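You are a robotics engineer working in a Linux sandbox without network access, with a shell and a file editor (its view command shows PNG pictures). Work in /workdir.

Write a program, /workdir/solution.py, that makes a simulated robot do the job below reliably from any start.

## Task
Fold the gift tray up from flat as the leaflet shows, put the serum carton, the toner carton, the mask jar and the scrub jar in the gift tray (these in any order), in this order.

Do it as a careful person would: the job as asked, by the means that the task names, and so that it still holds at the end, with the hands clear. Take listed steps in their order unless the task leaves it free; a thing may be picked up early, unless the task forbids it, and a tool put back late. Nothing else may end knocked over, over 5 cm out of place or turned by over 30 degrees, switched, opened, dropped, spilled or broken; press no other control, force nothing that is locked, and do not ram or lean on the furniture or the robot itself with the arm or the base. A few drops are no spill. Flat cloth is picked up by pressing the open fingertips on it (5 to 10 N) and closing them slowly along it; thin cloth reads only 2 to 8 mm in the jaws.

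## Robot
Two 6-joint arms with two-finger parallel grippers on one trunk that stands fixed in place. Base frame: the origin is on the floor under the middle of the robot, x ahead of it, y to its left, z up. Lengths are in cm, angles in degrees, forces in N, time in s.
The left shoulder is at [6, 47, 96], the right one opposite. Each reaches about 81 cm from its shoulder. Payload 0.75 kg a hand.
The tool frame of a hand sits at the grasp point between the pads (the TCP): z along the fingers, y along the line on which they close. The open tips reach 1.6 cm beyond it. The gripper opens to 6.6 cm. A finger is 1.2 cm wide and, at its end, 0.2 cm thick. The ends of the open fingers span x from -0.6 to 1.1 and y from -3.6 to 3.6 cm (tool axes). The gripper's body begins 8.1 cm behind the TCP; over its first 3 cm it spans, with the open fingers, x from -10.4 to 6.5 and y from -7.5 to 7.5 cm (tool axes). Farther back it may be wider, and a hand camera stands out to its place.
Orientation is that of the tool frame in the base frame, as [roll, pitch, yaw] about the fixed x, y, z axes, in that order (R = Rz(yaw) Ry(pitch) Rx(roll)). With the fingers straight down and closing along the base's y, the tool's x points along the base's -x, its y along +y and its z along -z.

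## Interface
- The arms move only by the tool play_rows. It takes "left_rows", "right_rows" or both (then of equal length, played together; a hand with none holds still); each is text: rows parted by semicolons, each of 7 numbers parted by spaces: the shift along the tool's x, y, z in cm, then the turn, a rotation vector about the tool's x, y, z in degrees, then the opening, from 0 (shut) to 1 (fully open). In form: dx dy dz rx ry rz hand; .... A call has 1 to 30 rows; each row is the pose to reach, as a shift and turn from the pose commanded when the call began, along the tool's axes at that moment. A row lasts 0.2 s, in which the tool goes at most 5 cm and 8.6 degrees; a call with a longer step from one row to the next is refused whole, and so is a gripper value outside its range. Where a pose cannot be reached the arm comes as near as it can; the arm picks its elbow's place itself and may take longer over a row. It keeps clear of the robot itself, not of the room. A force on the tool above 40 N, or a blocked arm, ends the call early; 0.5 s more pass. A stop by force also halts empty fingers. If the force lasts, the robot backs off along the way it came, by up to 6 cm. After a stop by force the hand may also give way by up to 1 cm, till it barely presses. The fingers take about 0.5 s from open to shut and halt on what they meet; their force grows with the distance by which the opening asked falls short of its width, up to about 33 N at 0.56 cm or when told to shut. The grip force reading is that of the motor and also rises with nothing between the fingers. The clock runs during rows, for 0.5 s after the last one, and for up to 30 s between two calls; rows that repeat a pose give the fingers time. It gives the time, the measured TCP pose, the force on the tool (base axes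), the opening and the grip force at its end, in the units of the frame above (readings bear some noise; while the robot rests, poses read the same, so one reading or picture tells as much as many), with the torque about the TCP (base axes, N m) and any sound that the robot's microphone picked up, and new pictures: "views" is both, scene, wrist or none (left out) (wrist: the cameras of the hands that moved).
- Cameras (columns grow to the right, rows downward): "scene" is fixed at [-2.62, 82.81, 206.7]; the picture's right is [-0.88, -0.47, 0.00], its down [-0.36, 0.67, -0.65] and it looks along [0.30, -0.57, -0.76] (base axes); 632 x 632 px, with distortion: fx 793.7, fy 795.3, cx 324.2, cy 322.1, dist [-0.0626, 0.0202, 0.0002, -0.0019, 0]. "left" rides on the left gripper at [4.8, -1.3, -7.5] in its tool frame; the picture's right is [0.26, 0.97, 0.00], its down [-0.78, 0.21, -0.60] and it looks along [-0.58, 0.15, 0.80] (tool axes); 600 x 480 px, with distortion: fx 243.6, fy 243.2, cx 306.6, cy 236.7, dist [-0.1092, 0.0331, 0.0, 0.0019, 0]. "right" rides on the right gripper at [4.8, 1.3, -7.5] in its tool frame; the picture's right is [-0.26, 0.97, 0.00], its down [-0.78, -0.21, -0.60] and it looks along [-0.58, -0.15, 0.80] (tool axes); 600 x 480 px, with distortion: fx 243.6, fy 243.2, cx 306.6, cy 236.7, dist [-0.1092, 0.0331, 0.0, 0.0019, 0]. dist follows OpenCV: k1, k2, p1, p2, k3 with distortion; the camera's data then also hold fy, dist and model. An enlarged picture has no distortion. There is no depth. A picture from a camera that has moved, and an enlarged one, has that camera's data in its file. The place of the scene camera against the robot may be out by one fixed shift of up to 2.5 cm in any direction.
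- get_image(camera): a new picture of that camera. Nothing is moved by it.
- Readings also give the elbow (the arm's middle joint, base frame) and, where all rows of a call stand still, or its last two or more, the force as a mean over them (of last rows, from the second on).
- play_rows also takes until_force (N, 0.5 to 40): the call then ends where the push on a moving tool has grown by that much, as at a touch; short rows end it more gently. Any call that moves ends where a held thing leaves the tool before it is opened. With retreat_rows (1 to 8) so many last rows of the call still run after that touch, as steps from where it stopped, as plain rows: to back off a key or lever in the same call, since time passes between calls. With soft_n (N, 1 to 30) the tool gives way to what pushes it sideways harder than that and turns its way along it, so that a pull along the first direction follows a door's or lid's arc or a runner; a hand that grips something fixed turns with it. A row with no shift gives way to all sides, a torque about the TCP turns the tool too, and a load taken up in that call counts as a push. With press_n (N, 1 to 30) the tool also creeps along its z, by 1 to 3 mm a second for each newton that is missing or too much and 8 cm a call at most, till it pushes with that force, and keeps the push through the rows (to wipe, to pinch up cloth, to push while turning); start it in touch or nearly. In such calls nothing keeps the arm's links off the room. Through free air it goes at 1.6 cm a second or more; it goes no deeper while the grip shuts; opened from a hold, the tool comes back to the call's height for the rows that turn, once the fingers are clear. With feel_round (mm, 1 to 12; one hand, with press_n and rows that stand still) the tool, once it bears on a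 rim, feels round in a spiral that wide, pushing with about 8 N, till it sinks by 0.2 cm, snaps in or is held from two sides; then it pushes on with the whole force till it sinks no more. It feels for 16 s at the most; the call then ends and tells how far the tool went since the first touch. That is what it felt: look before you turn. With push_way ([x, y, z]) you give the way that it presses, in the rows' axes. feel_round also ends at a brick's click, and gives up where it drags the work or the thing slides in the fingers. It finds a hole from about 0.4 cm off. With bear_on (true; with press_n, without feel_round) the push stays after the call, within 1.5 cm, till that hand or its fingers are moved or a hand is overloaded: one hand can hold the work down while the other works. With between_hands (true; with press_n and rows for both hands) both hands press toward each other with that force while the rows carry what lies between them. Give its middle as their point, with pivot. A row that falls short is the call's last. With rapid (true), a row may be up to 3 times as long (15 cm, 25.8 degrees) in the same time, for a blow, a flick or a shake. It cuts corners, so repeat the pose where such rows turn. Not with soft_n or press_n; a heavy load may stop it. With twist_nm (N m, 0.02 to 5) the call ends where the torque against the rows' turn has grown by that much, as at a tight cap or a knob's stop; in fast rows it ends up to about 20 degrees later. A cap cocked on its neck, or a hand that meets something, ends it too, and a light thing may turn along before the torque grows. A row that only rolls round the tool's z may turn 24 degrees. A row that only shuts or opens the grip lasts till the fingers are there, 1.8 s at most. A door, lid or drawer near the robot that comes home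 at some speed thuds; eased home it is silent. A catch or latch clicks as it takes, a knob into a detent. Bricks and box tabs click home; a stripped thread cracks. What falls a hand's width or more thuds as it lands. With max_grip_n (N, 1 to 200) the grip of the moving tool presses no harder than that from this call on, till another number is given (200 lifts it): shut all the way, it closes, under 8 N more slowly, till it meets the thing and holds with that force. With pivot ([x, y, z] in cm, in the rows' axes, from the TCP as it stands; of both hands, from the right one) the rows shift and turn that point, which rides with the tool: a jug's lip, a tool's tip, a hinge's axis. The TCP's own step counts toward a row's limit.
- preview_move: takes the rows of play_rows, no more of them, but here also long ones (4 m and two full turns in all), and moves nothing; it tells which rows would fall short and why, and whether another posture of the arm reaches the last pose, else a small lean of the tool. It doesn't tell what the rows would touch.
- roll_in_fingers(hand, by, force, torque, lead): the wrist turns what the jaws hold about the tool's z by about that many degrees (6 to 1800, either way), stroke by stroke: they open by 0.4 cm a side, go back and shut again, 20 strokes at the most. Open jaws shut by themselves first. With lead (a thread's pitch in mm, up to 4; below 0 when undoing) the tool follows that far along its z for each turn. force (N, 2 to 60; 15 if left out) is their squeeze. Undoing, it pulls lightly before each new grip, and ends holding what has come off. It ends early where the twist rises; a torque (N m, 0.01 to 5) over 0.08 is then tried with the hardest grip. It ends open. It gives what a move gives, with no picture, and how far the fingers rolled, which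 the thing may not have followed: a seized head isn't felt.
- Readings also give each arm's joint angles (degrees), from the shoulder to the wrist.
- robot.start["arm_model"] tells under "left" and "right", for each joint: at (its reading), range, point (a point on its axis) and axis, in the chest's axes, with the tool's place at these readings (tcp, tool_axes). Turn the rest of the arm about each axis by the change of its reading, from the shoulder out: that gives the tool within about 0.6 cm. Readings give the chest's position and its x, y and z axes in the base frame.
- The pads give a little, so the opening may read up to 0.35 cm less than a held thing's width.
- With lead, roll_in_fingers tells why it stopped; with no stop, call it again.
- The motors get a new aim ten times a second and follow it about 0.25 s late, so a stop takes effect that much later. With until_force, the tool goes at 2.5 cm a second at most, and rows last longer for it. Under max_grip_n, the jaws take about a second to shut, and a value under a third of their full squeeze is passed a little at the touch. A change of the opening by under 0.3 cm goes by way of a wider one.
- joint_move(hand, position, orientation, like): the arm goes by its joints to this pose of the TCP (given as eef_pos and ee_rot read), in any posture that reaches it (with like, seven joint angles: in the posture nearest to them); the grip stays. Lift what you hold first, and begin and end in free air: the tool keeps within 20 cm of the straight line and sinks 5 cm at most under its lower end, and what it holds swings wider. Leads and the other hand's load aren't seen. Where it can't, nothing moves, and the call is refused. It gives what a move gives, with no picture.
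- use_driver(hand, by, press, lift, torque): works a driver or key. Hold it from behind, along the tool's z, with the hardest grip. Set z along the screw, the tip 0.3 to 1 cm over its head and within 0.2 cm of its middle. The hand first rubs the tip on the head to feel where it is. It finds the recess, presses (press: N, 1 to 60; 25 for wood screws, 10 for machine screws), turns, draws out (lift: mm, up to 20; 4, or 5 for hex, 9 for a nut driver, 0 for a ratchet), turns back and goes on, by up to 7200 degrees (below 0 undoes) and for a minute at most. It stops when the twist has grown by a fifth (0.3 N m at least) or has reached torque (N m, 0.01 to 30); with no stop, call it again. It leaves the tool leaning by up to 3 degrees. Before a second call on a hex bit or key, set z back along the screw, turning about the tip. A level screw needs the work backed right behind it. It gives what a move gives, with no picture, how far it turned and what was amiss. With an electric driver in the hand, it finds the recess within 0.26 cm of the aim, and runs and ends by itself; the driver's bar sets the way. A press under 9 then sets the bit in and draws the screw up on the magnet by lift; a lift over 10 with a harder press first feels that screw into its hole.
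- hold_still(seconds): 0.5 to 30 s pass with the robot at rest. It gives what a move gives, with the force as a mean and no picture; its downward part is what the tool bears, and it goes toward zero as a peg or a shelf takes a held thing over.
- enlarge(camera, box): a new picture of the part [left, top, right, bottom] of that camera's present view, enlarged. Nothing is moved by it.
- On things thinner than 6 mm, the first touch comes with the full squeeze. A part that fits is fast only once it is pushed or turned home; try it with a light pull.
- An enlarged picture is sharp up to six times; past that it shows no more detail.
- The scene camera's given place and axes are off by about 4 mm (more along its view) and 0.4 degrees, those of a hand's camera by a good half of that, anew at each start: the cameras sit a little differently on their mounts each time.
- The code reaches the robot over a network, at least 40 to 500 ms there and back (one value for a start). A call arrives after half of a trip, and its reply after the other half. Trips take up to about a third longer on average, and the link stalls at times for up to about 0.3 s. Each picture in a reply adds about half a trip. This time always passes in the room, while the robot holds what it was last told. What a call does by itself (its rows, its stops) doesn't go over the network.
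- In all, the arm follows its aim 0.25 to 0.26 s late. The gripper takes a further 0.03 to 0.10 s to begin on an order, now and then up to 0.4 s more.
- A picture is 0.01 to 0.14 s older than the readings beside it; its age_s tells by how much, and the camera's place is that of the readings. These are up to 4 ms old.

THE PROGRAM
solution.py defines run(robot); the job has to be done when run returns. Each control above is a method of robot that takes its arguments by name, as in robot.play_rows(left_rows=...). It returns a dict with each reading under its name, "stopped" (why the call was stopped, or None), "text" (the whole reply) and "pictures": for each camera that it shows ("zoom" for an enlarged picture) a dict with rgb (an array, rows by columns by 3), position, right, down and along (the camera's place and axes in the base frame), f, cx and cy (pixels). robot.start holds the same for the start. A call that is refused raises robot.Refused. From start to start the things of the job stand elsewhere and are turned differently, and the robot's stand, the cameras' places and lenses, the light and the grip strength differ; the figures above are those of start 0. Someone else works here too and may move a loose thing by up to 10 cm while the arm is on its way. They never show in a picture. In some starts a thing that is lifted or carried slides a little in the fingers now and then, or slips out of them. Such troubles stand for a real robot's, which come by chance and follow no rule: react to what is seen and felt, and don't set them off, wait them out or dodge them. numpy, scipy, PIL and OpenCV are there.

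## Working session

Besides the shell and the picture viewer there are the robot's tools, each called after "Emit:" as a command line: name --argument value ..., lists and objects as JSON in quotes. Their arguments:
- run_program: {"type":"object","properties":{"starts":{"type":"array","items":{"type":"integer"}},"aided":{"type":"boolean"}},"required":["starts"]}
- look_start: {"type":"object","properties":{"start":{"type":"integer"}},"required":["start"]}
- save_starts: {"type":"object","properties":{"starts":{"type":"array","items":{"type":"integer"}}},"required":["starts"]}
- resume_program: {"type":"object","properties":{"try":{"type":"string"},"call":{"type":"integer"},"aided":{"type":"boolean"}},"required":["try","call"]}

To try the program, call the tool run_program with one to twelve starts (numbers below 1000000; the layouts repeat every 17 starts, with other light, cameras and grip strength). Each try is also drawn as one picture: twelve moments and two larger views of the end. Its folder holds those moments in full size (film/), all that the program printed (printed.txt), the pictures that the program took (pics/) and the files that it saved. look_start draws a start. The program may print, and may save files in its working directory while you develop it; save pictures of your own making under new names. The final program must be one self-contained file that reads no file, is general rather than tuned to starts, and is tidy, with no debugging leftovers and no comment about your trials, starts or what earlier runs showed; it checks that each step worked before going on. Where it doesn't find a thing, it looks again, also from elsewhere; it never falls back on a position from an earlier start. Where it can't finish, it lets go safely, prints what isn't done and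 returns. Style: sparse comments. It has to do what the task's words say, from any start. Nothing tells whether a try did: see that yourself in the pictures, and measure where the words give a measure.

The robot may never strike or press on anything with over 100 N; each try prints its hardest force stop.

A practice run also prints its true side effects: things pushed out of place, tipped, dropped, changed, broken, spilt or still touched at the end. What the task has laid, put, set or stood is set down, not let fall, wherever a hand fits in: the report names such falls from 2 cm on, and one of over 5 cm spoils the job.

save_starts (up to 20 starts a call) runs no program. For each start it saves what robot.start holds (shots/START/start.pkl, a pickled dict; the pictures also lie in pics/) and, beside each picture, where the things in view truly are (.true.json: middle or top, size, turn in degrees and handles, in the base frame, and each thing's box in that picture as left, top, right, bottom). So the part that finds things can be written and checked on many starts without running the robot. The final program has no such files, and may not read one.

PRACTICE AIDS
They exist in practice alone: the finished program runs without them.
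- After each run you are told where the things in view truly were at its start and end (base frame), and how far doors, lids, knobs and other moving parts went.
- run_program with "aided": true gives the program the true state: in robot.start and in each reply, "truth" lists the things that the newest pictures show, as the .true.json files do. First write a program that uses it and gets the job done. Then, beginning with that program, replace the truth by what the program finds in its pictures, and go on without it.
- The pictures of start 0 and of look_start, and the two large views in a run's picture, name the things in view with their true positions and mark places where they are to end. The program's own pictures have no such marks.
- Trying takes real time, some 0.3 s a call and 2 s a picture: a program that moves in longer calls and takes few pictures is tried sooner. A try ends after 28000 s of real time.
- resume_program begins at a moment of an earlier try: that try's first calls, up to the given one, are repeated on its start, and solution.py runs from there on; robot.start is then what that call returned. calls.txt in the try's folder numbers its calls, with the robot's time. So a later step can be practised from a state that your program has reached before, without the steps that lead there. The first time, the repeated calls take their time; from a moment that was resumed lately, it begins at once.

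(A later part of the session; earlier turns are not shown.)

```bash
cd /workdir; ls; ls src dev; wc -l src/* dev/aid.py; cat mk2; cat src/a_kin.py
```

```text
dev
kk
mk
mk2
mont
pics
pr
runs
shots
solution.py
src
start0
dev:
aid.py
arm.py
com.py
e1.py
e10.py
e11.py
e12.py
e13.py
e14.py
e15.py
e16.py
e17.py
e18.py
e19.py
e2.py
e20.py
e21.py
e22.py
e23.py
e24.py
e25.py
e26.py
e27.py
e28.py
e29.py
e3.py
e30.py
e31.py
e32.py
e33.py
e34.py
e35.py
e4.py
e5.py
e6.py
e7.py
e8.py
e9.py
fake.py
fold.py
k1.py
k2.py
k3.py
kin.py
lib0.py
res16.py
res7.py
rig.py

src:
a_kin.py
b_model.py
c_fold.py
d_pack.py
  267 src/a_kin.py
   55 src/b_model.py
  325 src/c_fold.py
  147 src/d_pack.py
   67 dev/aid.py
  861 total
#!/bin/bash
cd /workdir; cat src/a_kin.py src/b_model.py src/c_fold.py src/d_pack.py dev/res${RES:-16}.py dev/aid.py "$@" > solution.py
"""Folds the gift tray up from its flat blank and packs the two cartons and the two jars into it."""
import re

import cv2
import numpy as np
from scipy.spatial.transform import Rotation as Rot

LEFT, RIGHT = 1, -1
FRONT, BACK = -1, 1
SIDES = {LEFT: 'left', RIGHT: 'right'}
JOINTS = [0, 1, 3, 4, 5, 6]
STIFFNESS = np.array([70, 265, 227, 10, 37, 10.0])  # N m per radian
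OPEN = 6.6
DOWN = np.diag([-1.0, 1.0, -1.0])
UP = np.array([0, 0, 1.0])


class Trouble(Exception):
    """A move could not be made as planned; the step may be tried again."""


class GiveUp(Exception):
    """The job cannot be finished."""


def sin(degrees):
    return np.sin(np.radians(degrees))


def cos(degrees):
    return np.cos(np.radians(degrees))


def turn(axis, degrees):
    x, y, z = axis
    K = np.array([[0, -z, y], [z, 0, -x], [-y, x, 0]])
    return np.eye(3) + sin(degrees) * K + (1 - cos(degrees)) * K @ K


def Rx(degrees):
    return turn((1, 0, 0), degrees)


def Ry(degrees):
    return turn((0, 1, 0), degrees)


def Rz(degrees):
    return turn((0, 0, 1), degrees)


def rotvec(R):
    return np.degrees(cv2.Rodrigues(R)[0].ravel())


def rotation(vector):
    return cv2.Rodrigues(np.radians(np.asarray(vector, float)))[0]


# ---------------------------------------------------------------- arms

class Arm:
    def __init__(self, model, chest):
        self.at = np.array(model['at'])[JOINTS]
        self.range = np.array(model['range'])[JOINTS]
        self.axis = np.array(model['axis'])[JOINTS]
        self.axis /= np.linalg.norm(self.axis, axis=1)[:, None]
        self.point = np.array(model['point'])[JOINTS] + chest
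        self.tcp = np.array(model['tcp']) + chest
        self.tool = Rot.from_matrix(np.array(model['tool_axes']).T).as_matrix()

    def chain(self, q):
        R, t, axes, points = np.eye(3), np.zeros(3), [], []
        for axis, point, change in zip(self.axis, self.point, q - self.at):
            axis, point = R @ axis, R @ point + t
            axes.append(axis)
            points.append(point)
            Q = rotation(axis * change)
            R, t = Q @ R, Q @ (t - point) + point
        return R @ self.tcp + t, R @ self.tool, np.array(axes), np.array(points)

    def pose(self, q):
        return self.chain(q)[:2]

    def spans(self, way):
        """Whether the wrist is within reach and the hand clear of the robot's stand."""
        return np.linalg.norm(way.p - 20 * way.R[:, 2] - self.point[1]) < 59.3 and min(way.p[0], way.p[0] - 15 * way.R[0, 2]) > 24

    def solve(self, p, R, q):
        """Joint angles for a pose, near q; None where they are out of range or the wrist is nearly straight."""
        for _ in range(40):
            x, M, axes, points = self.chain(q)
            error = np.r_[p - x, 20 * np.radians(rotvec(R @ M.T))]
            if np.abs(error).max() < 0.003:
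                inside = (q > self.range[:, 0] + 2).all() and (q < self.range[:, 1] - 2).all()
                return q if inside and q[4] > 8 else None
            J = np.vstack([np.cross(axes, x - points).T, 20 * axes.T])
            step = np.degrees(np.linalg.solve(J.T @ J + 0.05 * np.eye(6), J.T @ error))
            q = q + step * min(1, 25 / np.abs(step).max())
        return None

    def aim(self, q, way, wrench):
        """The pose to command so that the soft joints, moving this way under this load, come to q."""
        x, _, axes, points = self.chain(q)
        lever = np.einsum('ij,ij->i', np.cross(x - points, -UP), axes) / 50
        load = 0.35 * lever[1] + 0.65 * np.cross(points[4] - points[1], -UP) @ axes[1] / 50
        sag = np.array([0, 0.1 - 1.28 * load, -0.5, 0.04 - 1.2 * lever[3], -1.2 * lever[4], 0])
        friction = np.array([0.22, 0.75 * load, 0.42, 0.12, 0.1, 0.22])
        torque = (np.cross(axes, x - points) @ wrench[:3] + axes @ wrench[3:]) / 100
        return self.pose(q + sag + friction * way + np.degrees(torque / STIFFNESS))


class Way:
    """A waypoint: the TCP's pose, the opening in cm, and a push to exert at a point beside the TCP."""

    def __init__(self, p, R, gap, push=(0, 0, 0), lever=(0, 0, 0), rows=1):
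        self.p, self.R, self.gap, self.rows = np.array(p, float), R, gap, rows
        self.wrench = np.r_[push, np.cross(lever, push)]


def tip_offset(R, finger, gap):
    """From the TCP to the lowest corner of a fingertip; finger is its side on the tool's y."""
    return R @ [0.25, finger * gap / 2, 1.6] - UP * (0.7 * abs(R[2, 0]) + 0.1 * abs(R[2, 1]))


def tip(point, R, gap=0, finger=0, push=(0, 0, 0), rows=1):
    offset = tip_offset(R, finger, gap)
    return Way(point - offset, R, gap, push, offset, rows)


BODY = np.vstack([np.reshape(np.meshgrid(*[np.linspace(a, b, int((b - a) / 1.8) + 2) for a, b in zip(low, high)]), (3, -1)).T
                  for low, high in (((-3, -7.5, -11), (3, 7.5, -8.1)), ((-10.6, -2.7, -15), (-3, 2.7, -8.1)),
                                    ((3, -2.2, -10), (6.6, 2.2, -6.6)), ((-3.5, -3.5, -22), (3.5, 3.5, -11)))])
FINGER = np.array([(x, y, 1.6 - back) for back in np.arange(0, 9.8, 0.8)
                   for x in (-0.6 - 0.3 * back, 0.25, 1.1 + 0.15 * back) for y in (0, 0.2 + 0.23 * back)])


def hand_points(p, R, gap):
    """Points on the surface of a hand: fingers, rail, cameras and motor."""
    finger = FINGER + [0, gap / 2, 0]
    return p + np.vstack([BODY, finger, finger * [1, -1, 1]]) @ R.T


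class Hand:
    def __init__(self, side, start):
        self.name = SIDES[side]
        self.arm = Arm(start['arm_model'][self.name], np.array(start['chest position']))
        self.offset = np.zeros(3)  # how far the readings lie from where the fingers are
        self.read(start)
        self.gap = min(OPEN, self.width)
        self.rest()

    def read(self, reply):
        self.p = np.array(reply[self.name + '_eef_pos'], float)
        self.R = Rot.from_euler('xyz', reply[self.name + '_ee_rot'], degrees=True).as_matrix()
        self.q = np.array(reply[self.name + '_joint angles'])[JOINTS]
        self.force = np.array(reply[self.name + '_contact_force'], float)
        self.width = reply[self.name + '_width']

    def rest(self, command=None):
        self.goal, self.way, self.wrench = self.q, np.zeros(6), np.zeros(6)
        self.command = command or self.arm.aim(self.q, self.way, self.wrench)

    def tip(self, finger=0):
        return self.p - self.offset + tip_offset(self.R, finger, self.width)

    def reaches(self, ways):
        q = self.arm.at
        for way in ways:
            q = self.arm.solve(way.p, way.R, q)
            if q is None or q[4] < 13:
                return False
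        return True

    def plan(self, ways, step):
        """Joint angles, opening and wrench for each row on straight lines through the waypoints."""
        p, R = self.arm.pose(self.goal)
        q, gap, wrench, path = self.goal, self.gap, self.wrench, []
        for way in ways:
            end, spin = way.p + self.offset, rotvec(R.T @ way.R)
            rows = int(np.ceil(max(np.linalg.norm(end - p) / step, np.linalg.norm(spin) / 7, way.rows,
                                   np.linalg.norm((way.wrench - wrench)[:3]) / 5)))
            for f in np.arange(1, rows + 1) / rows:
                q = self.arm.solve(p + (end - p) * f, R @ rotation(spin * f), q)
                if q is None:
                    raise Trouble(f'the {self.name} hand cannot reach {np.round(way.p, 1)}')
                path.append((q, gap + (way.gap - gap) * f, wrench + (way.wrench - wrench) * f))
            p, R, gap, wrench = end, way.R, way.gap, way.wrench
        return path

    def commands(self, path):
        out = []
        for q, gap, self.wrench in path:
            self.way = np.clip(self.way + (q - self.goal) / 0.08, -1, 1)
            self.goal = q
            out.append((*self.arm.aim(q, self.way, self.wrench), gap))
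        return out

    def spaced(self, commands):
        """The commands with more put between those that lie farther apart than a row may go."""
        (p0, R0), out = self.command, []
        for p, R, gap in commands:
            spin = rotvec(R0.T @ R)
            parts = int(max(np.linalg.norm(p - p0) / 4.8, np.linalg.norm(spin) / 8.3)) + 1
            out += [(p0 + (p - p0) * f, R0 @ rotation(spin * f), gap) for f in np.arange(1, parts + 1) / parts]
            p0, R0 = p, R
        return out

    def rows(self, commands):
        p0, R0 = self.command
        rows = [[*(R0.T @ (p - p0)), *rotvec(R0.T @ R), np.clip(gap / OPEN, 0, 1)] for p, R, gap in commands]
        self.command, self.gap = commands[-1][:2], commands[-1][2]
        return ';'.join(' '.join(f'{x:.3f}' for x in row) for row in rows)


class Rig:
    def __init__(self, robot):
        self.robot = robot
        self.hands = {side: Hand(side, robot.start) for side in SIDES}
        self.adrift = False

    def call(self, control, **arguments):
        try:
            reply = getattr(self.robot, control)(**arguments)
        except self.robot.Refused as refusal:
            raise Trouble(str(refusal))
        if 'left_eef_pos' in reply:
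            for hand in self.hands.values():
                hand.read(reply)
        return reply

    def jump(self, side, way):
        hand = self.hands[side]
        q = hand.arm.solve(way.p, way.R, hand.arm.at)
        if q is None:
            raise Trouble(f'the {hand.name} hand cannot reach {np.round(way.p, 1)}')
        self.call('joint_move', hand=hand.name, position=way.p.tolist(), like=np.insert(q, 2, 0).tolist(),
                  orientation=Rot.from_matrix(way.R).as_euler('xyz', degrees=True).tolist())
        hand.rest((way.p, way.R))

    def move(self, ways, step=3.5, carrying=False, **options):
        """Moves the hands, given as {side: waypoints}, together; returns the text of the replies."""
        paths = {self.hands[side]: self.hands[side].plan(some, step) for side, some in ways.items()}
        commands, text = {hand: hand.commands(path) for hand, path in paths.items()}, ''
        while any(commands.values()):
            commands = {hand: hand.spaced(some or [(*hand.command, hand.gap)]) for hand, some in commands.items()}
            count = min(30, max(map(len, commands.values())))
            rows = {hand.name + '_rows': hand.rows((some + some[-1:] * count)[:count]) for hand, some in commands.items()}
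            reply = self.call('play_rows', **rows, **options)
            text, stopped = text + reply['text'], reply['stopped']
            if stopped:
                self.adrift = True
                row = re.search(r'row (\d+)', stopped)
                if carrying or not row or 'left the tool' not in stopped:
                    for hand in self.hands.values():
                        hand.rest()
                    raise Trouble(stopped)
                # Card that springs out of the jaws ends the call and takes the push off both hands.
                count = int(row[1])
                for hand in self.hands.values():
                    some = commands.get(hand, [(*hand.command, hand.gap)])
                    commands[hand] = some + some[-1:] * max(0, count + 1 - len(some))
                    hand.command = hand.arm.aim(hand.q, np.zeros(6), np.zeros(6))
            commands = {hand: some[count:] for hand, some in commands.items()}
        return text
```

```bash
cd /workdir; cat src/b_model.py src/c_fold.py
```

```text
# ---------------------------------------------------------------- the tray

HALF_WIDTH, HALF_LENGTH, WALL, CARD = 7.15, 12.55, 5.0, 0.3


class Tray:
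    def __init__(self, origin, yaw):
        self.origin, self.yaw, self.angle = np.array(origin, float), yaw, {}

    def moved(self, origin, yaw):
        other = Tray(origin, yaw)
        other.angle = dict(self.angle)
        return other

    @property
    def axes(self):
        return Rz(self.yaw)

    def flap_edge(self, side):
        angles = np.cumsum([self.angle[part, side] for part in ('outer', 'top', 'inner')])
        lengths = np.array([5.15, 0.63, 4.82])
        return HALF_LENGTH + lengths @ cos(angles), 0.15 + lengths @ sin(angles)

    def walls(self):
        boxes = [((sign * HALF_WIDTH, 0, 2.6), (0.4, 25, 5.2)) for sign in (-1, 1)]
        boxes += [((0, sign * 12.2, 2.7), (14.4, 1, 5.4)) for sign in (-1, 1)]
        return [Thing('wall', size, self.origin + self.axes @ centre, self.yaw) for centre, size in boxes]



class Thing:
    """A carton, a jar or a wall, as a box or an upright cylinder."""

    def __init__(self, name, size, centre=None, yaw=0):
        self.name, self.size, self.centre, self.yaw = name, np.array(size, float), centre, yaw
        self.round = 'jar' in name
        self.packed = False

    def moved(self, centre, yaw):
        return Thing(self.name, self.size, centre, yaw)

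    def distance(self, points):
        local = np.abs((points - self.centre) @ Rz(self.yaw))
        if self.round:
            local = np.c_[np.hypot(local[:, 0], local[:, 1]), np.zeros(len(local)), local[:, 2]]
        beyond = local - self.size / 2
        return np.linalg.norm(np.maximum(beyond, 0), axis=1) + np.minimum(beyond.max(axis=1), 0)

    def outline(self):
        if self.round:
            flat = [(cos(a), sin(a), 0) for a in range(0, 360, 30)]
        else:
            flat = [(x, y, 0) for x in np.linspace(-1, 1, 7) for y in (-1, 1)]
        return self.centre + (flat * self.size / 2) @ Rz(self.yaw).T

# ---------------------------------------------------------------- folding

class Folder:
    """The folding moves. Places are in the tray's frame: u to the back, v to the left, z above the board."""

    def at(self, u, v, z):
        return self.tray.origin + self.tray.axes @ [u, v, z]

    def local(self, point):
        return self.tray.axes.T @ (point - self.tray.origin)

    def posture(self, side, lean, pitch=0, spin=90):
        """Leaning toward the hand's own side, pitched to the back; the jaws close along u (spin 90) or v (0)."""
        return self.tray.axes @ Rx(-side * lean) @ Ry(pitch) @ Rz(-side * spin) @ DOWN

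    def tip(self, u, v, z, R, gap=0, finger=0, push=(0, 0, 0), rows=1):
        return tip(self.at(u, v, z), R, gap, finger, self.tray.axes @ push, rows)

    def go(self, side, ways, step=3.5, **options):
        return self.rig.move({side: ways}, step, **options)

    def choose(self, side, make, options):
        """The first option whose waypoints the hand reaches clear of the goods, else the clearest it reaches."""
        best, best_room = None, -np.inf
        for option in options:
            ways = make(*option)
            if self.rig.hands[side].reaches(ways):
                room = self.room(ways)
                if room > best_room:
                    best, best_room = option, room
                if room > 0.6:
                    break
        if best is None:
            raise Trouble(f'the {SIDES[side]} hand cannot reach its work')
        return best

    def touch(self, side, make, level, finger=0):
        """Lowers a fingertip along make(z, push) until it bears on something; returns the height found."""
        hand = self.rig.hands[side]
        for depth in np.arange(0.2, 2.3, 0.5):
            self.go(side, [make(level - depth, (0, 0, -3))], 0.7)
            if hand.force[2] > 7:
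                break
        return self.local(hand.tip(finger))[2]

    def hold(self, side, u, v, lean, pitch=0, force=18, height=8, spin=90, aside=0):
        """Presses the card onto the board with shut fingers, which also tells how high they truly are."""
        def make(lean, pitch):
            R = self.posture(side, lean, pitch, spin)
            return [self.tip(u + aside, v, height, R), self.tip(u + aside, v, 2.5, R), self.tip(u, v, CARD, R)]

        ways = make(*self.choose(side, make, [(lean + a, pitch - b) for a, b in ((0, 0), (0, 10), (5, 20), (8, 30))]))
        hand, R = self.rig.hands[side], ways[0].R
        self.go(side, ways[:2])
        found = self.touch(side, lambda z, push: self.tip(u, v, z, R, push=push), CARD)
        hand.offset[2] = np.clip(hand.offset[2] + found - CARD, -1.2, 1.2)
        self.go(side, [self.tip(u, v, CARD - 0.1, R, push=(0, 0, -force), rows=2)])
        return R

    def let_go(self, side, height=8):
        hand = self.rig.hands[side]
        R = hand.arm.pose(hand.goal)[1]
        u, v, z = self.local(hand.tip())
        self.go(side, [self.tip(u, v, z, R, hand.gap), self.tip(u, v, max(z, height), R, hand.gap)])

    def start_long_walls(self):
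        """With the back wall held down, lifts the blank by its front edge, takes the front wall in the jaws
        and bends it as the base comes down, so that both long creases take a set."""
        holder = RIGHT if self.tray.origin[1] < 0 else LEFT
        side, v = -holder, np.clip(-self.tray.origin[1], -7, 7)
        self.hold(holder, HALF_WIDTH + 3.3, v + holder, 30, 0, spin=0, height=4)
        hand, v, edge, reach = self.rig.hands[side], v + 3 * side, -HALF_WIDTH - WALL, HALF_WIDTH * 2 + WALL

        def finger(u, z, push=(0, 0, 0), slope=8):
            return self.tip(u, v, z, self.posture(side, 20, -slope), OPEN, -side, push)

        def arc(angle, force, below=0, slope=8):
            return finger(edge + reach * (1 - cos(angle)) + below * sin(slope), floor + reach * sin(angle) - below * cos(slope),
                          (force * cos(angle), 0, 1.5 - force * sin(angle)), slope)

        def jaws(base, wall, gap, rows=1):
            u, z = HALF_WIDTH * (1 - 2 * cos(base)) - 2.2 * cos(wall), 0.15 + 2 * HALF_WIDTH * sin(base) + 2.2 * sin(wall)
            return self.tip(u, v, z, self.posture(side, 20, wall - 90), gap, rows=rows)

        for force in 8, 11, 6, 13:
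            self.go(side, [finger(edge - 1.3, 9), finger(edge - 1.3, 2)])
            floor = self.touch(side, lambda z, push: finger(edge - 1.3, z, push), 0, -side)
            self.go(side, [finger(edge - 1, floor, (0, 0, -1)), finger(edge + 0.3, floor, (4, 0, -1)),
                           finger(edge + 0.3, floor, (force, 0, -1)), finger(edge + 0.3, floor, (force, 0, -1))], 0.7)
            edge = np.clip(self.local(hand.tip(-side))[0], edge - 0.5, edge + 1)
            self.go(side, [arc(a, force) for a in (0, 1.5, 4, 7, 11, 15, 19, 23, 27, 31, 35, 38)], 1.4)
            self.go(side, [arc(a, 3) for a in range(38, 20, -4)] + [finger(edge - 1.2, 4.5), finger(edge - 1, floor + 0.25, slope=15)], 1.6)
            self.go(side, [arc(9, 4, 2.8, 15)] + [arc(a, 4, 2.8, np.interp(a, [10, 40], [15, 20])) for a in range(14, 55, 4)], 0.9)
            self.go(side, [jaws(54, 70, 0, 6), jaws(54, 70, 0, 4)])
            if hand.width > 0.12:
                break
        else:
            raise Trouble('the front edge of the blank does not come up')
        self.go(side, [jaws(b, w, 0) for b, w in ((50, 80), (42, 92), (32, 104), (20, 115))], 1)
        self.go(side, [jaws(22, 90, 0), jaws(24, 72, 0), jaws(24, 72, 4, 4)], 1)
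        self.go(side, [self.tip(-8.5, v, 14, self.posture(side, 20, -15), 4)])
        self.let_go(holder, 6)

    def plow(self, side, wall, v, angle, lean, slope=15):
        """Carries the raised edge of a long wall up on the pad of the outer finger and pushes the wall over."""
        hand, finger = self.rig.hands[side], wall * side
        R = self.posture(side, lean, wall * slope)

        def way(u, z, push=(0, 0)):
            return self.tip(wall * u, v, z, R, OPEN, finger, (-wall * push[0], 0, push[1]))

        start = max(0.15, WALL * sin(angle) - 1.5)
        ways = []
        for a in np.arange(angle, 90 - slope, 6):
            below = min(1.5, WALL * sin(a) - start + 0.15, 0.8 + (a - angle) / 40 + start)
            z = 0.15 + WALL * sin(a) - below
            lift = 0 if a == angle else np.interp(a, [10, 50], [4, 0])
            ways.append(way(HALF_WIDTH + WALL * cos(a) - below * np.tan(np.radians(slope)), z, (np.interp(a, [12, 30], [7, 4]), lift)))
        for a in range(85, 116, 10):
            ways.append(way(HALF_WIDTH + 3.6 * cos(a) + 0.15, 0.15 + 3.6 * sin(a), (4 * sin(a), 4 * cos(a))))
        return ways, [way(7.5, 3.8), way(11.8, 3.8), way(11.8, 7)]

    def crease(self, side, wall, v):
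        """Presses a half raised long wall nearly flat onto the base, so that it stands upright when let go."""
        def make(lean, pitch):
            R = self.posture(side, lean, wall * pitch)

            def on(a, force, rows=1):
                return self.tip(wall * (HALF_WIDTH + 4.2 * cos(a) + 0.2 * sin(a)), v, 0.15 + 4.2 * sin(a) - 0.2 * cos(a), R,
                                push=(-wall * force * sin(a), 0, force * cos(a)), rows=rows)

            return ([self.tip(wall * 12.8, v, 7, R), self.tip(wall * 12.8, v, 2, R)] + [on(a, 4) for a in range(40, 141, 10)]
                    + [on(150, 12), on(157, 22), on(157, 22, 20)] + [on(a, 0) for a in (140, 120, 100, 80)] + [self.tip(wall * 9, v, 8, R)])

        ways = make(*self.choose(side, make, [(27, 12), (22, 12), (28, 5), (35, 0)]))
        self.go(side, ways[:2])
        self.go(side, ways[2:-5], 1)
        self.go(side, ways[-5:], 1.6)

    def fold_wall(self, wall):
        angle = self.tray.angle['wall', wall]
        side = wall * (RIGHT if self.tray.origin[1] < 0 else LEFT)
        edge = HALF_WIDTH + WALL * cos(angle)

        def make(v, lean):
            ways, back = self.plow(side, wall, v, angle, lean)
            down = [self.tip(wall * (edge + 1), v, z, ways[0].R, OPEN, wall * side) for z in (7, 2.5, 0.2)]
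            return down + ways + back

        v, lean = self.choose(side, make, [(side * v, lean) for v in (6, 9, 3, 0, 11, -3) for lean in (20, 30)])
        ways = make(v, lean)
        self.hold(-side, -1.5 * wall, v - 8 * side, 30, -5 * wall)
        if angle < 38:
            self.go(side, ways[:2])
            self.go(side, ways[2:4], 0.8)
            self.go(side, ways[4:-3], 0.8)
            self.go(side, ways[-3:])
        self.crease(side, wall, v)
        self.let_go(-side)

    def fold_ear(self, side, wall):
        """Sweeps an ear round its crease with the inner finger and pinches it against its wall."""
        def make(lean, pitch):
            R, slant = self.posture(side, lean, pitch), np.tan(np.radians(pitch))

            def sweep(u, v, gap, z=1.6, more=0):
                return self.tip(wall * u + slant * (z - 3), side * v, z, self.posture(side, lean + more, pitch), gap, -wall * side)

            def pinch(gap, rows):
                return self.tip(wall * HALF_WIDTH + slant * 1.8, side * 8, 1.8, R, gap, rows=rows)

            return [sweep(10.3, 9.5, 0, 7), sweep(10.3, 9.5, 0),
                    sweep(10.5, 13.3, 0), sweep(9.5, 15.2, 0), sweep(7.2, 15.9, 2), sweep(4.9, 15.2, 5),
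                    sweep(3.4, 13, 6), sweep(3.2, 11, 6), sweep(3.6, 9, 5), sweep(4.4, 8, 3.8),
                    pinch(2.4, 1), pinch(2, 2), pinch(2, 1),
                    sweep(4.4, 8, 3.7), sweep(3.2, 7, 5, 2, 3), sweep(3, 5.5, 5.5, 4, 7), sweep(3.4, 7, 6, 7.5, 7), sweep(3.4, 12, 6, 10)]

        ways = make(*self.choose(side, make, [(20, 0), (25, -5), (30, -10), (35, -15), (35, -25)]))
        self.go(side, ways[:1])
        self.hold(-side, wall * 6.1, -side * 7.7, 20, force=8, height=9, aside=-wall * 1.5)
        self.go(side, ways[1:2])
        self.go(side, ways[2:6], 1)
        self.go(side, ways[6:10], 1)
        self.go(side, ways[10:13], 1)
        self.go(side, ways[13:], 1.2)
        self.let_go(-side, 9)

    def end_way(self, side, v, z, lean, gap, finger, push=(0, 0), rows=1, pitch=0):
        """A fingertip over the tray's middle line, with the jaws closing along it; push is inward and upward."""
        return self.tip(0, side * v, z, self.posture(side, lean, pitch, 0), gap, finger * side, (0, -side * push[0], push[1]), rows)

    def start_flap(self, side):
        """Takes an ear in the jaws and tips the tray over that end, so that the board bends the flap."""
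        def make(wall, lean):
            pivot = self.at(0, side * HALF_LENGTH, 0)
            grip = self.tip(wall * 4.3, side * 12.35, 1.8, self.posture(side, lean, 0, 0))

            def tipped(angle, force=5, rows=1):
                Q = self.tray.axes @ Rx(-side * angle) @ self.tray.axes.T
                return Way(pivot + Q @ (grip.p - pivot), Q @ grip.R, 0, -force * UP, rows=rows)

            return ([Way(grip.p + z * UP, grip.R, 4) for z in (6, 0)] + [tipped(0, 0, 5)]
                    + [tipped(a) for a in np.linspace(4, 48 - lean, 12)] + [tipped(48 - lean, rows=5)]
                    + [tipped(a, 3) for a in np.linspace(48 - lean, 0, 10)] + [Way(grip.p, grip.R, 2, rows=4), Way(grip.p + 8 * UP, grip.R, 2)])

        ways = make(*self.choose(side, make, [(FRONT, 0), (BACK, 0), (FRONT, 5)]))
        self.rig.move({side: ways[:1], -side: [self.tip(0, -side * 28, 20, self.posture(-side, 15))]})
        self.go(side, ways[1:3], 2)
        self.go(side, ways[3:16])
        self.go(side, ways[16:-2])
        self.go(side, ways[-2:])

    def square_wall(self, side, wall):
        """Nudges a long wall upright."""
        def make(lean, pitch):
            R = self.posture(side, lean, wall * pitch)
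            return [self.tip(wall * u, side * 8, z, R, push=(-wall * force, 0, 0)) for u, z, force in
                    ((10, 6.5, 0), (10, 4, 0), (7.4, 4, 2), (7.4, 4, 2), (10, 4, 0), (10, 6.5, 0))]

        ways = make(*self.choose(side, make, [(20, 15), (25, 8), (30, 0), (35, -10)]))
        self.go(side, ways[:2])
        self.go(side, ways[2:4], 0.7)
        self.go(side, ways[4:], 2)

    def raise_flap(self, side):
        """Carries the flap's edge up on the pad of the outer finger and bends the flap over the ears."""
        def way(v, z, lean=30, push=(0, 0), rows=1):
            return self.end_way(side, v, z, lean, OPEN, 1, push, rows)

        def over(a, force, rows=1):
            return way(HALF_LENGTH - 1.65 * sin(a) + 0.15 * cos(a), 5.3 + 1.65 * cos(a) + 0.15 * sin(a), 30, (force * cos(a) + 1, -force * sin(a)), rows)

        def on(a):
            r = np.interp(a, [0, 10, 25, 60], [reach, reach - 0.5, min(reach - 0.8, 8.6), 7])
            squeeze = np.interp(a, [0, 30, 50], [3, 2, 0])
            return way(HALF_LENGTH + r * cos(a) + 0.2 * sin(a), 0.15 + r * sin(a), 30,
                       (squeeze * cos(a) + 1.5 * sin(a), 1.5 * cos(a) - squeeze * sin(a)))

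        v, z = self.tray.flap_edge(side)
        reach = v - z * np.tan(np.radians(30)) - HALF_LENGTH
        self.go(side, [way(max(v, 22) + 1.2, 12), way(max(v, 22) + 1.2, 2)])
        self.go(side, [way(max(v, 22) + 1.2, 0.1), way(HALF_LENGTH + reach, 0.1, 30, (3, 0))], 0.7)
        self.go(side, [on(a) for a in range(3, 31, 3)], 0.6)
        self.go(side, [on(a) for a in range(35, 86, 5)], 0.8)
        self.go(side, [over(a, 6) for a in range(0, 106, 15)] + [over(105, 6, 6)], 0.4)
        self.go(side, [way(11, 6.3), way(12.5, 7.8), way(16, 8), way(20, 9), way(21, 12)], 1.2)

    def roll_over(self, side):
        def inner(v, z, lean, gap, push=(0, 0), rows=1):
            return self.end_way(side, v, z, lean, gap, -1, push, rows, pitch)

        def straddle(v, z, lean, push, rows=1, squeeze=0):
            gap = (12.7 - v) / cos(lean) if lean > 0 else (12.7 - v) * cos(lean) + (5.3 - z) * sin(lean)
            return inner(v, z, lean, max(0, gap - squeeze), push, rows)

        def outer(a, force):
            return self.end_way(side, HALF_LENGTH + 4 * cos(a) + 0.15, 0.15 + 4 * sin(a), 38, OPEN, 1, (force * sin(a), force * cos(a)))

        pitch, = self.choose(side, lambda pitch: [self.end_way(side, 8.5, z, -4, 3.6, -1, pitch=pitch) for z in (0.3, 9)],
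                             [(0,), (-6,), (-12,), (-18,)])
        if self.tray.angle['top', side] + self.tray.angle['inner', side] < 80:
            start = max(self.tray.flap_edge(side)[0], HALF_LENGTH + WALL * cos(self.tray.angle['outer', side]), 16.2) + 1.8
            self.go(side, [inner(start, 13, 22, 3), inner(start, 5.8, 22, 3)])
            self.go(side, [inner(16, 6, 22, 5), inner(12.7, 6.9, 22, OPEN, (1, 0))], 1)
            self.go(side, [inner(11, 6.8, 22, OPEN, (1, -1)), inner(9.6, 6.3, 22, OPEN, (1, -1)), inner(8.8, 5.7, 22, OPEN, (1, -1))], 0.6)
        else:
            self.go(side, [self.end_way(side, v, z, 38, OPEN, 1) for v, z in ((20, 11), (20, 5), (18, 2.5))])
            self.go(side, [outer(a, 3) for a in range(35, 91, 11)], 0.6)
        self.go(side, [straddle(8.7, 5.4, 22, (3, -3), 3), straddle(8.7, 4.5, 16, (3, -3)), straddle(8.9, 3.7, 8, (3, -3)),
                       straddle(9.2, 2.8, 2, (3, -3)), straddle(9.3, 1.6, -2, (2, -3)), straddle(9.3, 0.4, -3, (2, -3))], 0.4)
        self.go(side, [straddle(10, 0.45, -3, (1, 1)), straddle(10.6, 0.55, -3, (1, 2), 2, 0.3), straddle(11.3, 0.6, -3, (1, 2), 2, 0.4),
                       straddle(11.8, 0.6, -2, (1, 1), 3, 0.7)], 0.4)
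        self.go(side, [inner(11.65, 0.6, -1, 1.1, rows=3), inner(11.65, 1.4, 0, 1.1, rows=3)])
        self.go(side, [inner(12.2, 1.4, 0, 0, rows=7)], max_grip_n=9)
        self.go(side, [inner(12.2, 0.5, 0, 0, (0, -18), 5)])
        self.go(side, [inner(11.6, 0.8, 0, 1.3, rows=3), inner(8.6, 1, 0, OPEN, rows=4), inner(8.6, 9, 0, OPEN)], max_grip_n=200)

    def seat_tabs(self, side):
        """Presses on the top of a closed end wall, which drives its tabs home."""
        def make(pitch):
            return [self.tip(0, side * 11.5, z, self.posture(side, -4, pitch)) for z in (9, 6.5)]

        ways = make(*self.choose(side, make, [(0,), (-8,), (-16,), (-24,)]))
        R = ways[0].R
        self.go(side, ways)
        text = self.go(side, [self.tip(0, side * 11.5, 5.2, R, push=(0, 0, -force)) for force in (3, 15)], 0.5)
        self.go(side, [self.tip(0, side * 11.5, 9, R)])
        return text

    def drag(self, x, y):
        """Slides the card to this place, square to the robot, under two fingertips."""
        u = np.clip(42 - self.tray.origin[0], -5.5, 0)
        spots = {side: (u, side * 9) for side in SIDES}
        postures = {side: self.tray.axes.T @ self.hold(side, *spots[side], 25, force=8, spin=0) for side in SIDES}
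        start, goal, ways = self.tray, np.array([x, y, self.tray.origin[2]]), {side: [] for side in SIDES}
        for f in np.linspace(0, 1, 6):
            self.tray = start.moved(start.origin + (goal - start.origin) * f, start.yaw * (1 - f))
            for side in SIDES:
                ways[side].append(self.tip(*spots[side], CARD - 0.1, self.tray.axes @ postures[side], push=(0, 0, -10)))
        self.rig.move(ways, 1)
        for side in SIDES:
            self.let_go(side, 9)

    def fold_end(self, side):
        self.start_flap(side)
        self.look()
        self.rig.move({-side: [self.tip(0, -side * 12, 13, self.posture(-side, 15, 0, 0))], side: [self.tip(0, side * 14, 13, self.posture(side, 20))]})
        self.hold(-side, 0, -side * 5, 20, spin=0, height=9)
        for wall in FRONT, BACK:
            self.square_wall(side, wall)
        self.glance()
        self.raise_flap(side)
        self.peek(side)
        self.roll_over(side)
        self.let_go(-side, 9)
        self.go(-side, [self.tip(0, -side * 14, 13, self.posture(-side, 20, 0, 0))])
        self.seat_tabs(side)

    def look(self):
        self.rig.move({side: [self.tip(0, side * 17, 20, self.posture(side, 10), OPEN)] for side in SIDES})
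        self.glance(LEFT, RIGHT)

    def peek(self, side):
        self.go(side, [self.tip(0, side * 19, 16, self.posture(side, 15, 0, 0), OPEN)])
        self.glance(side)
```

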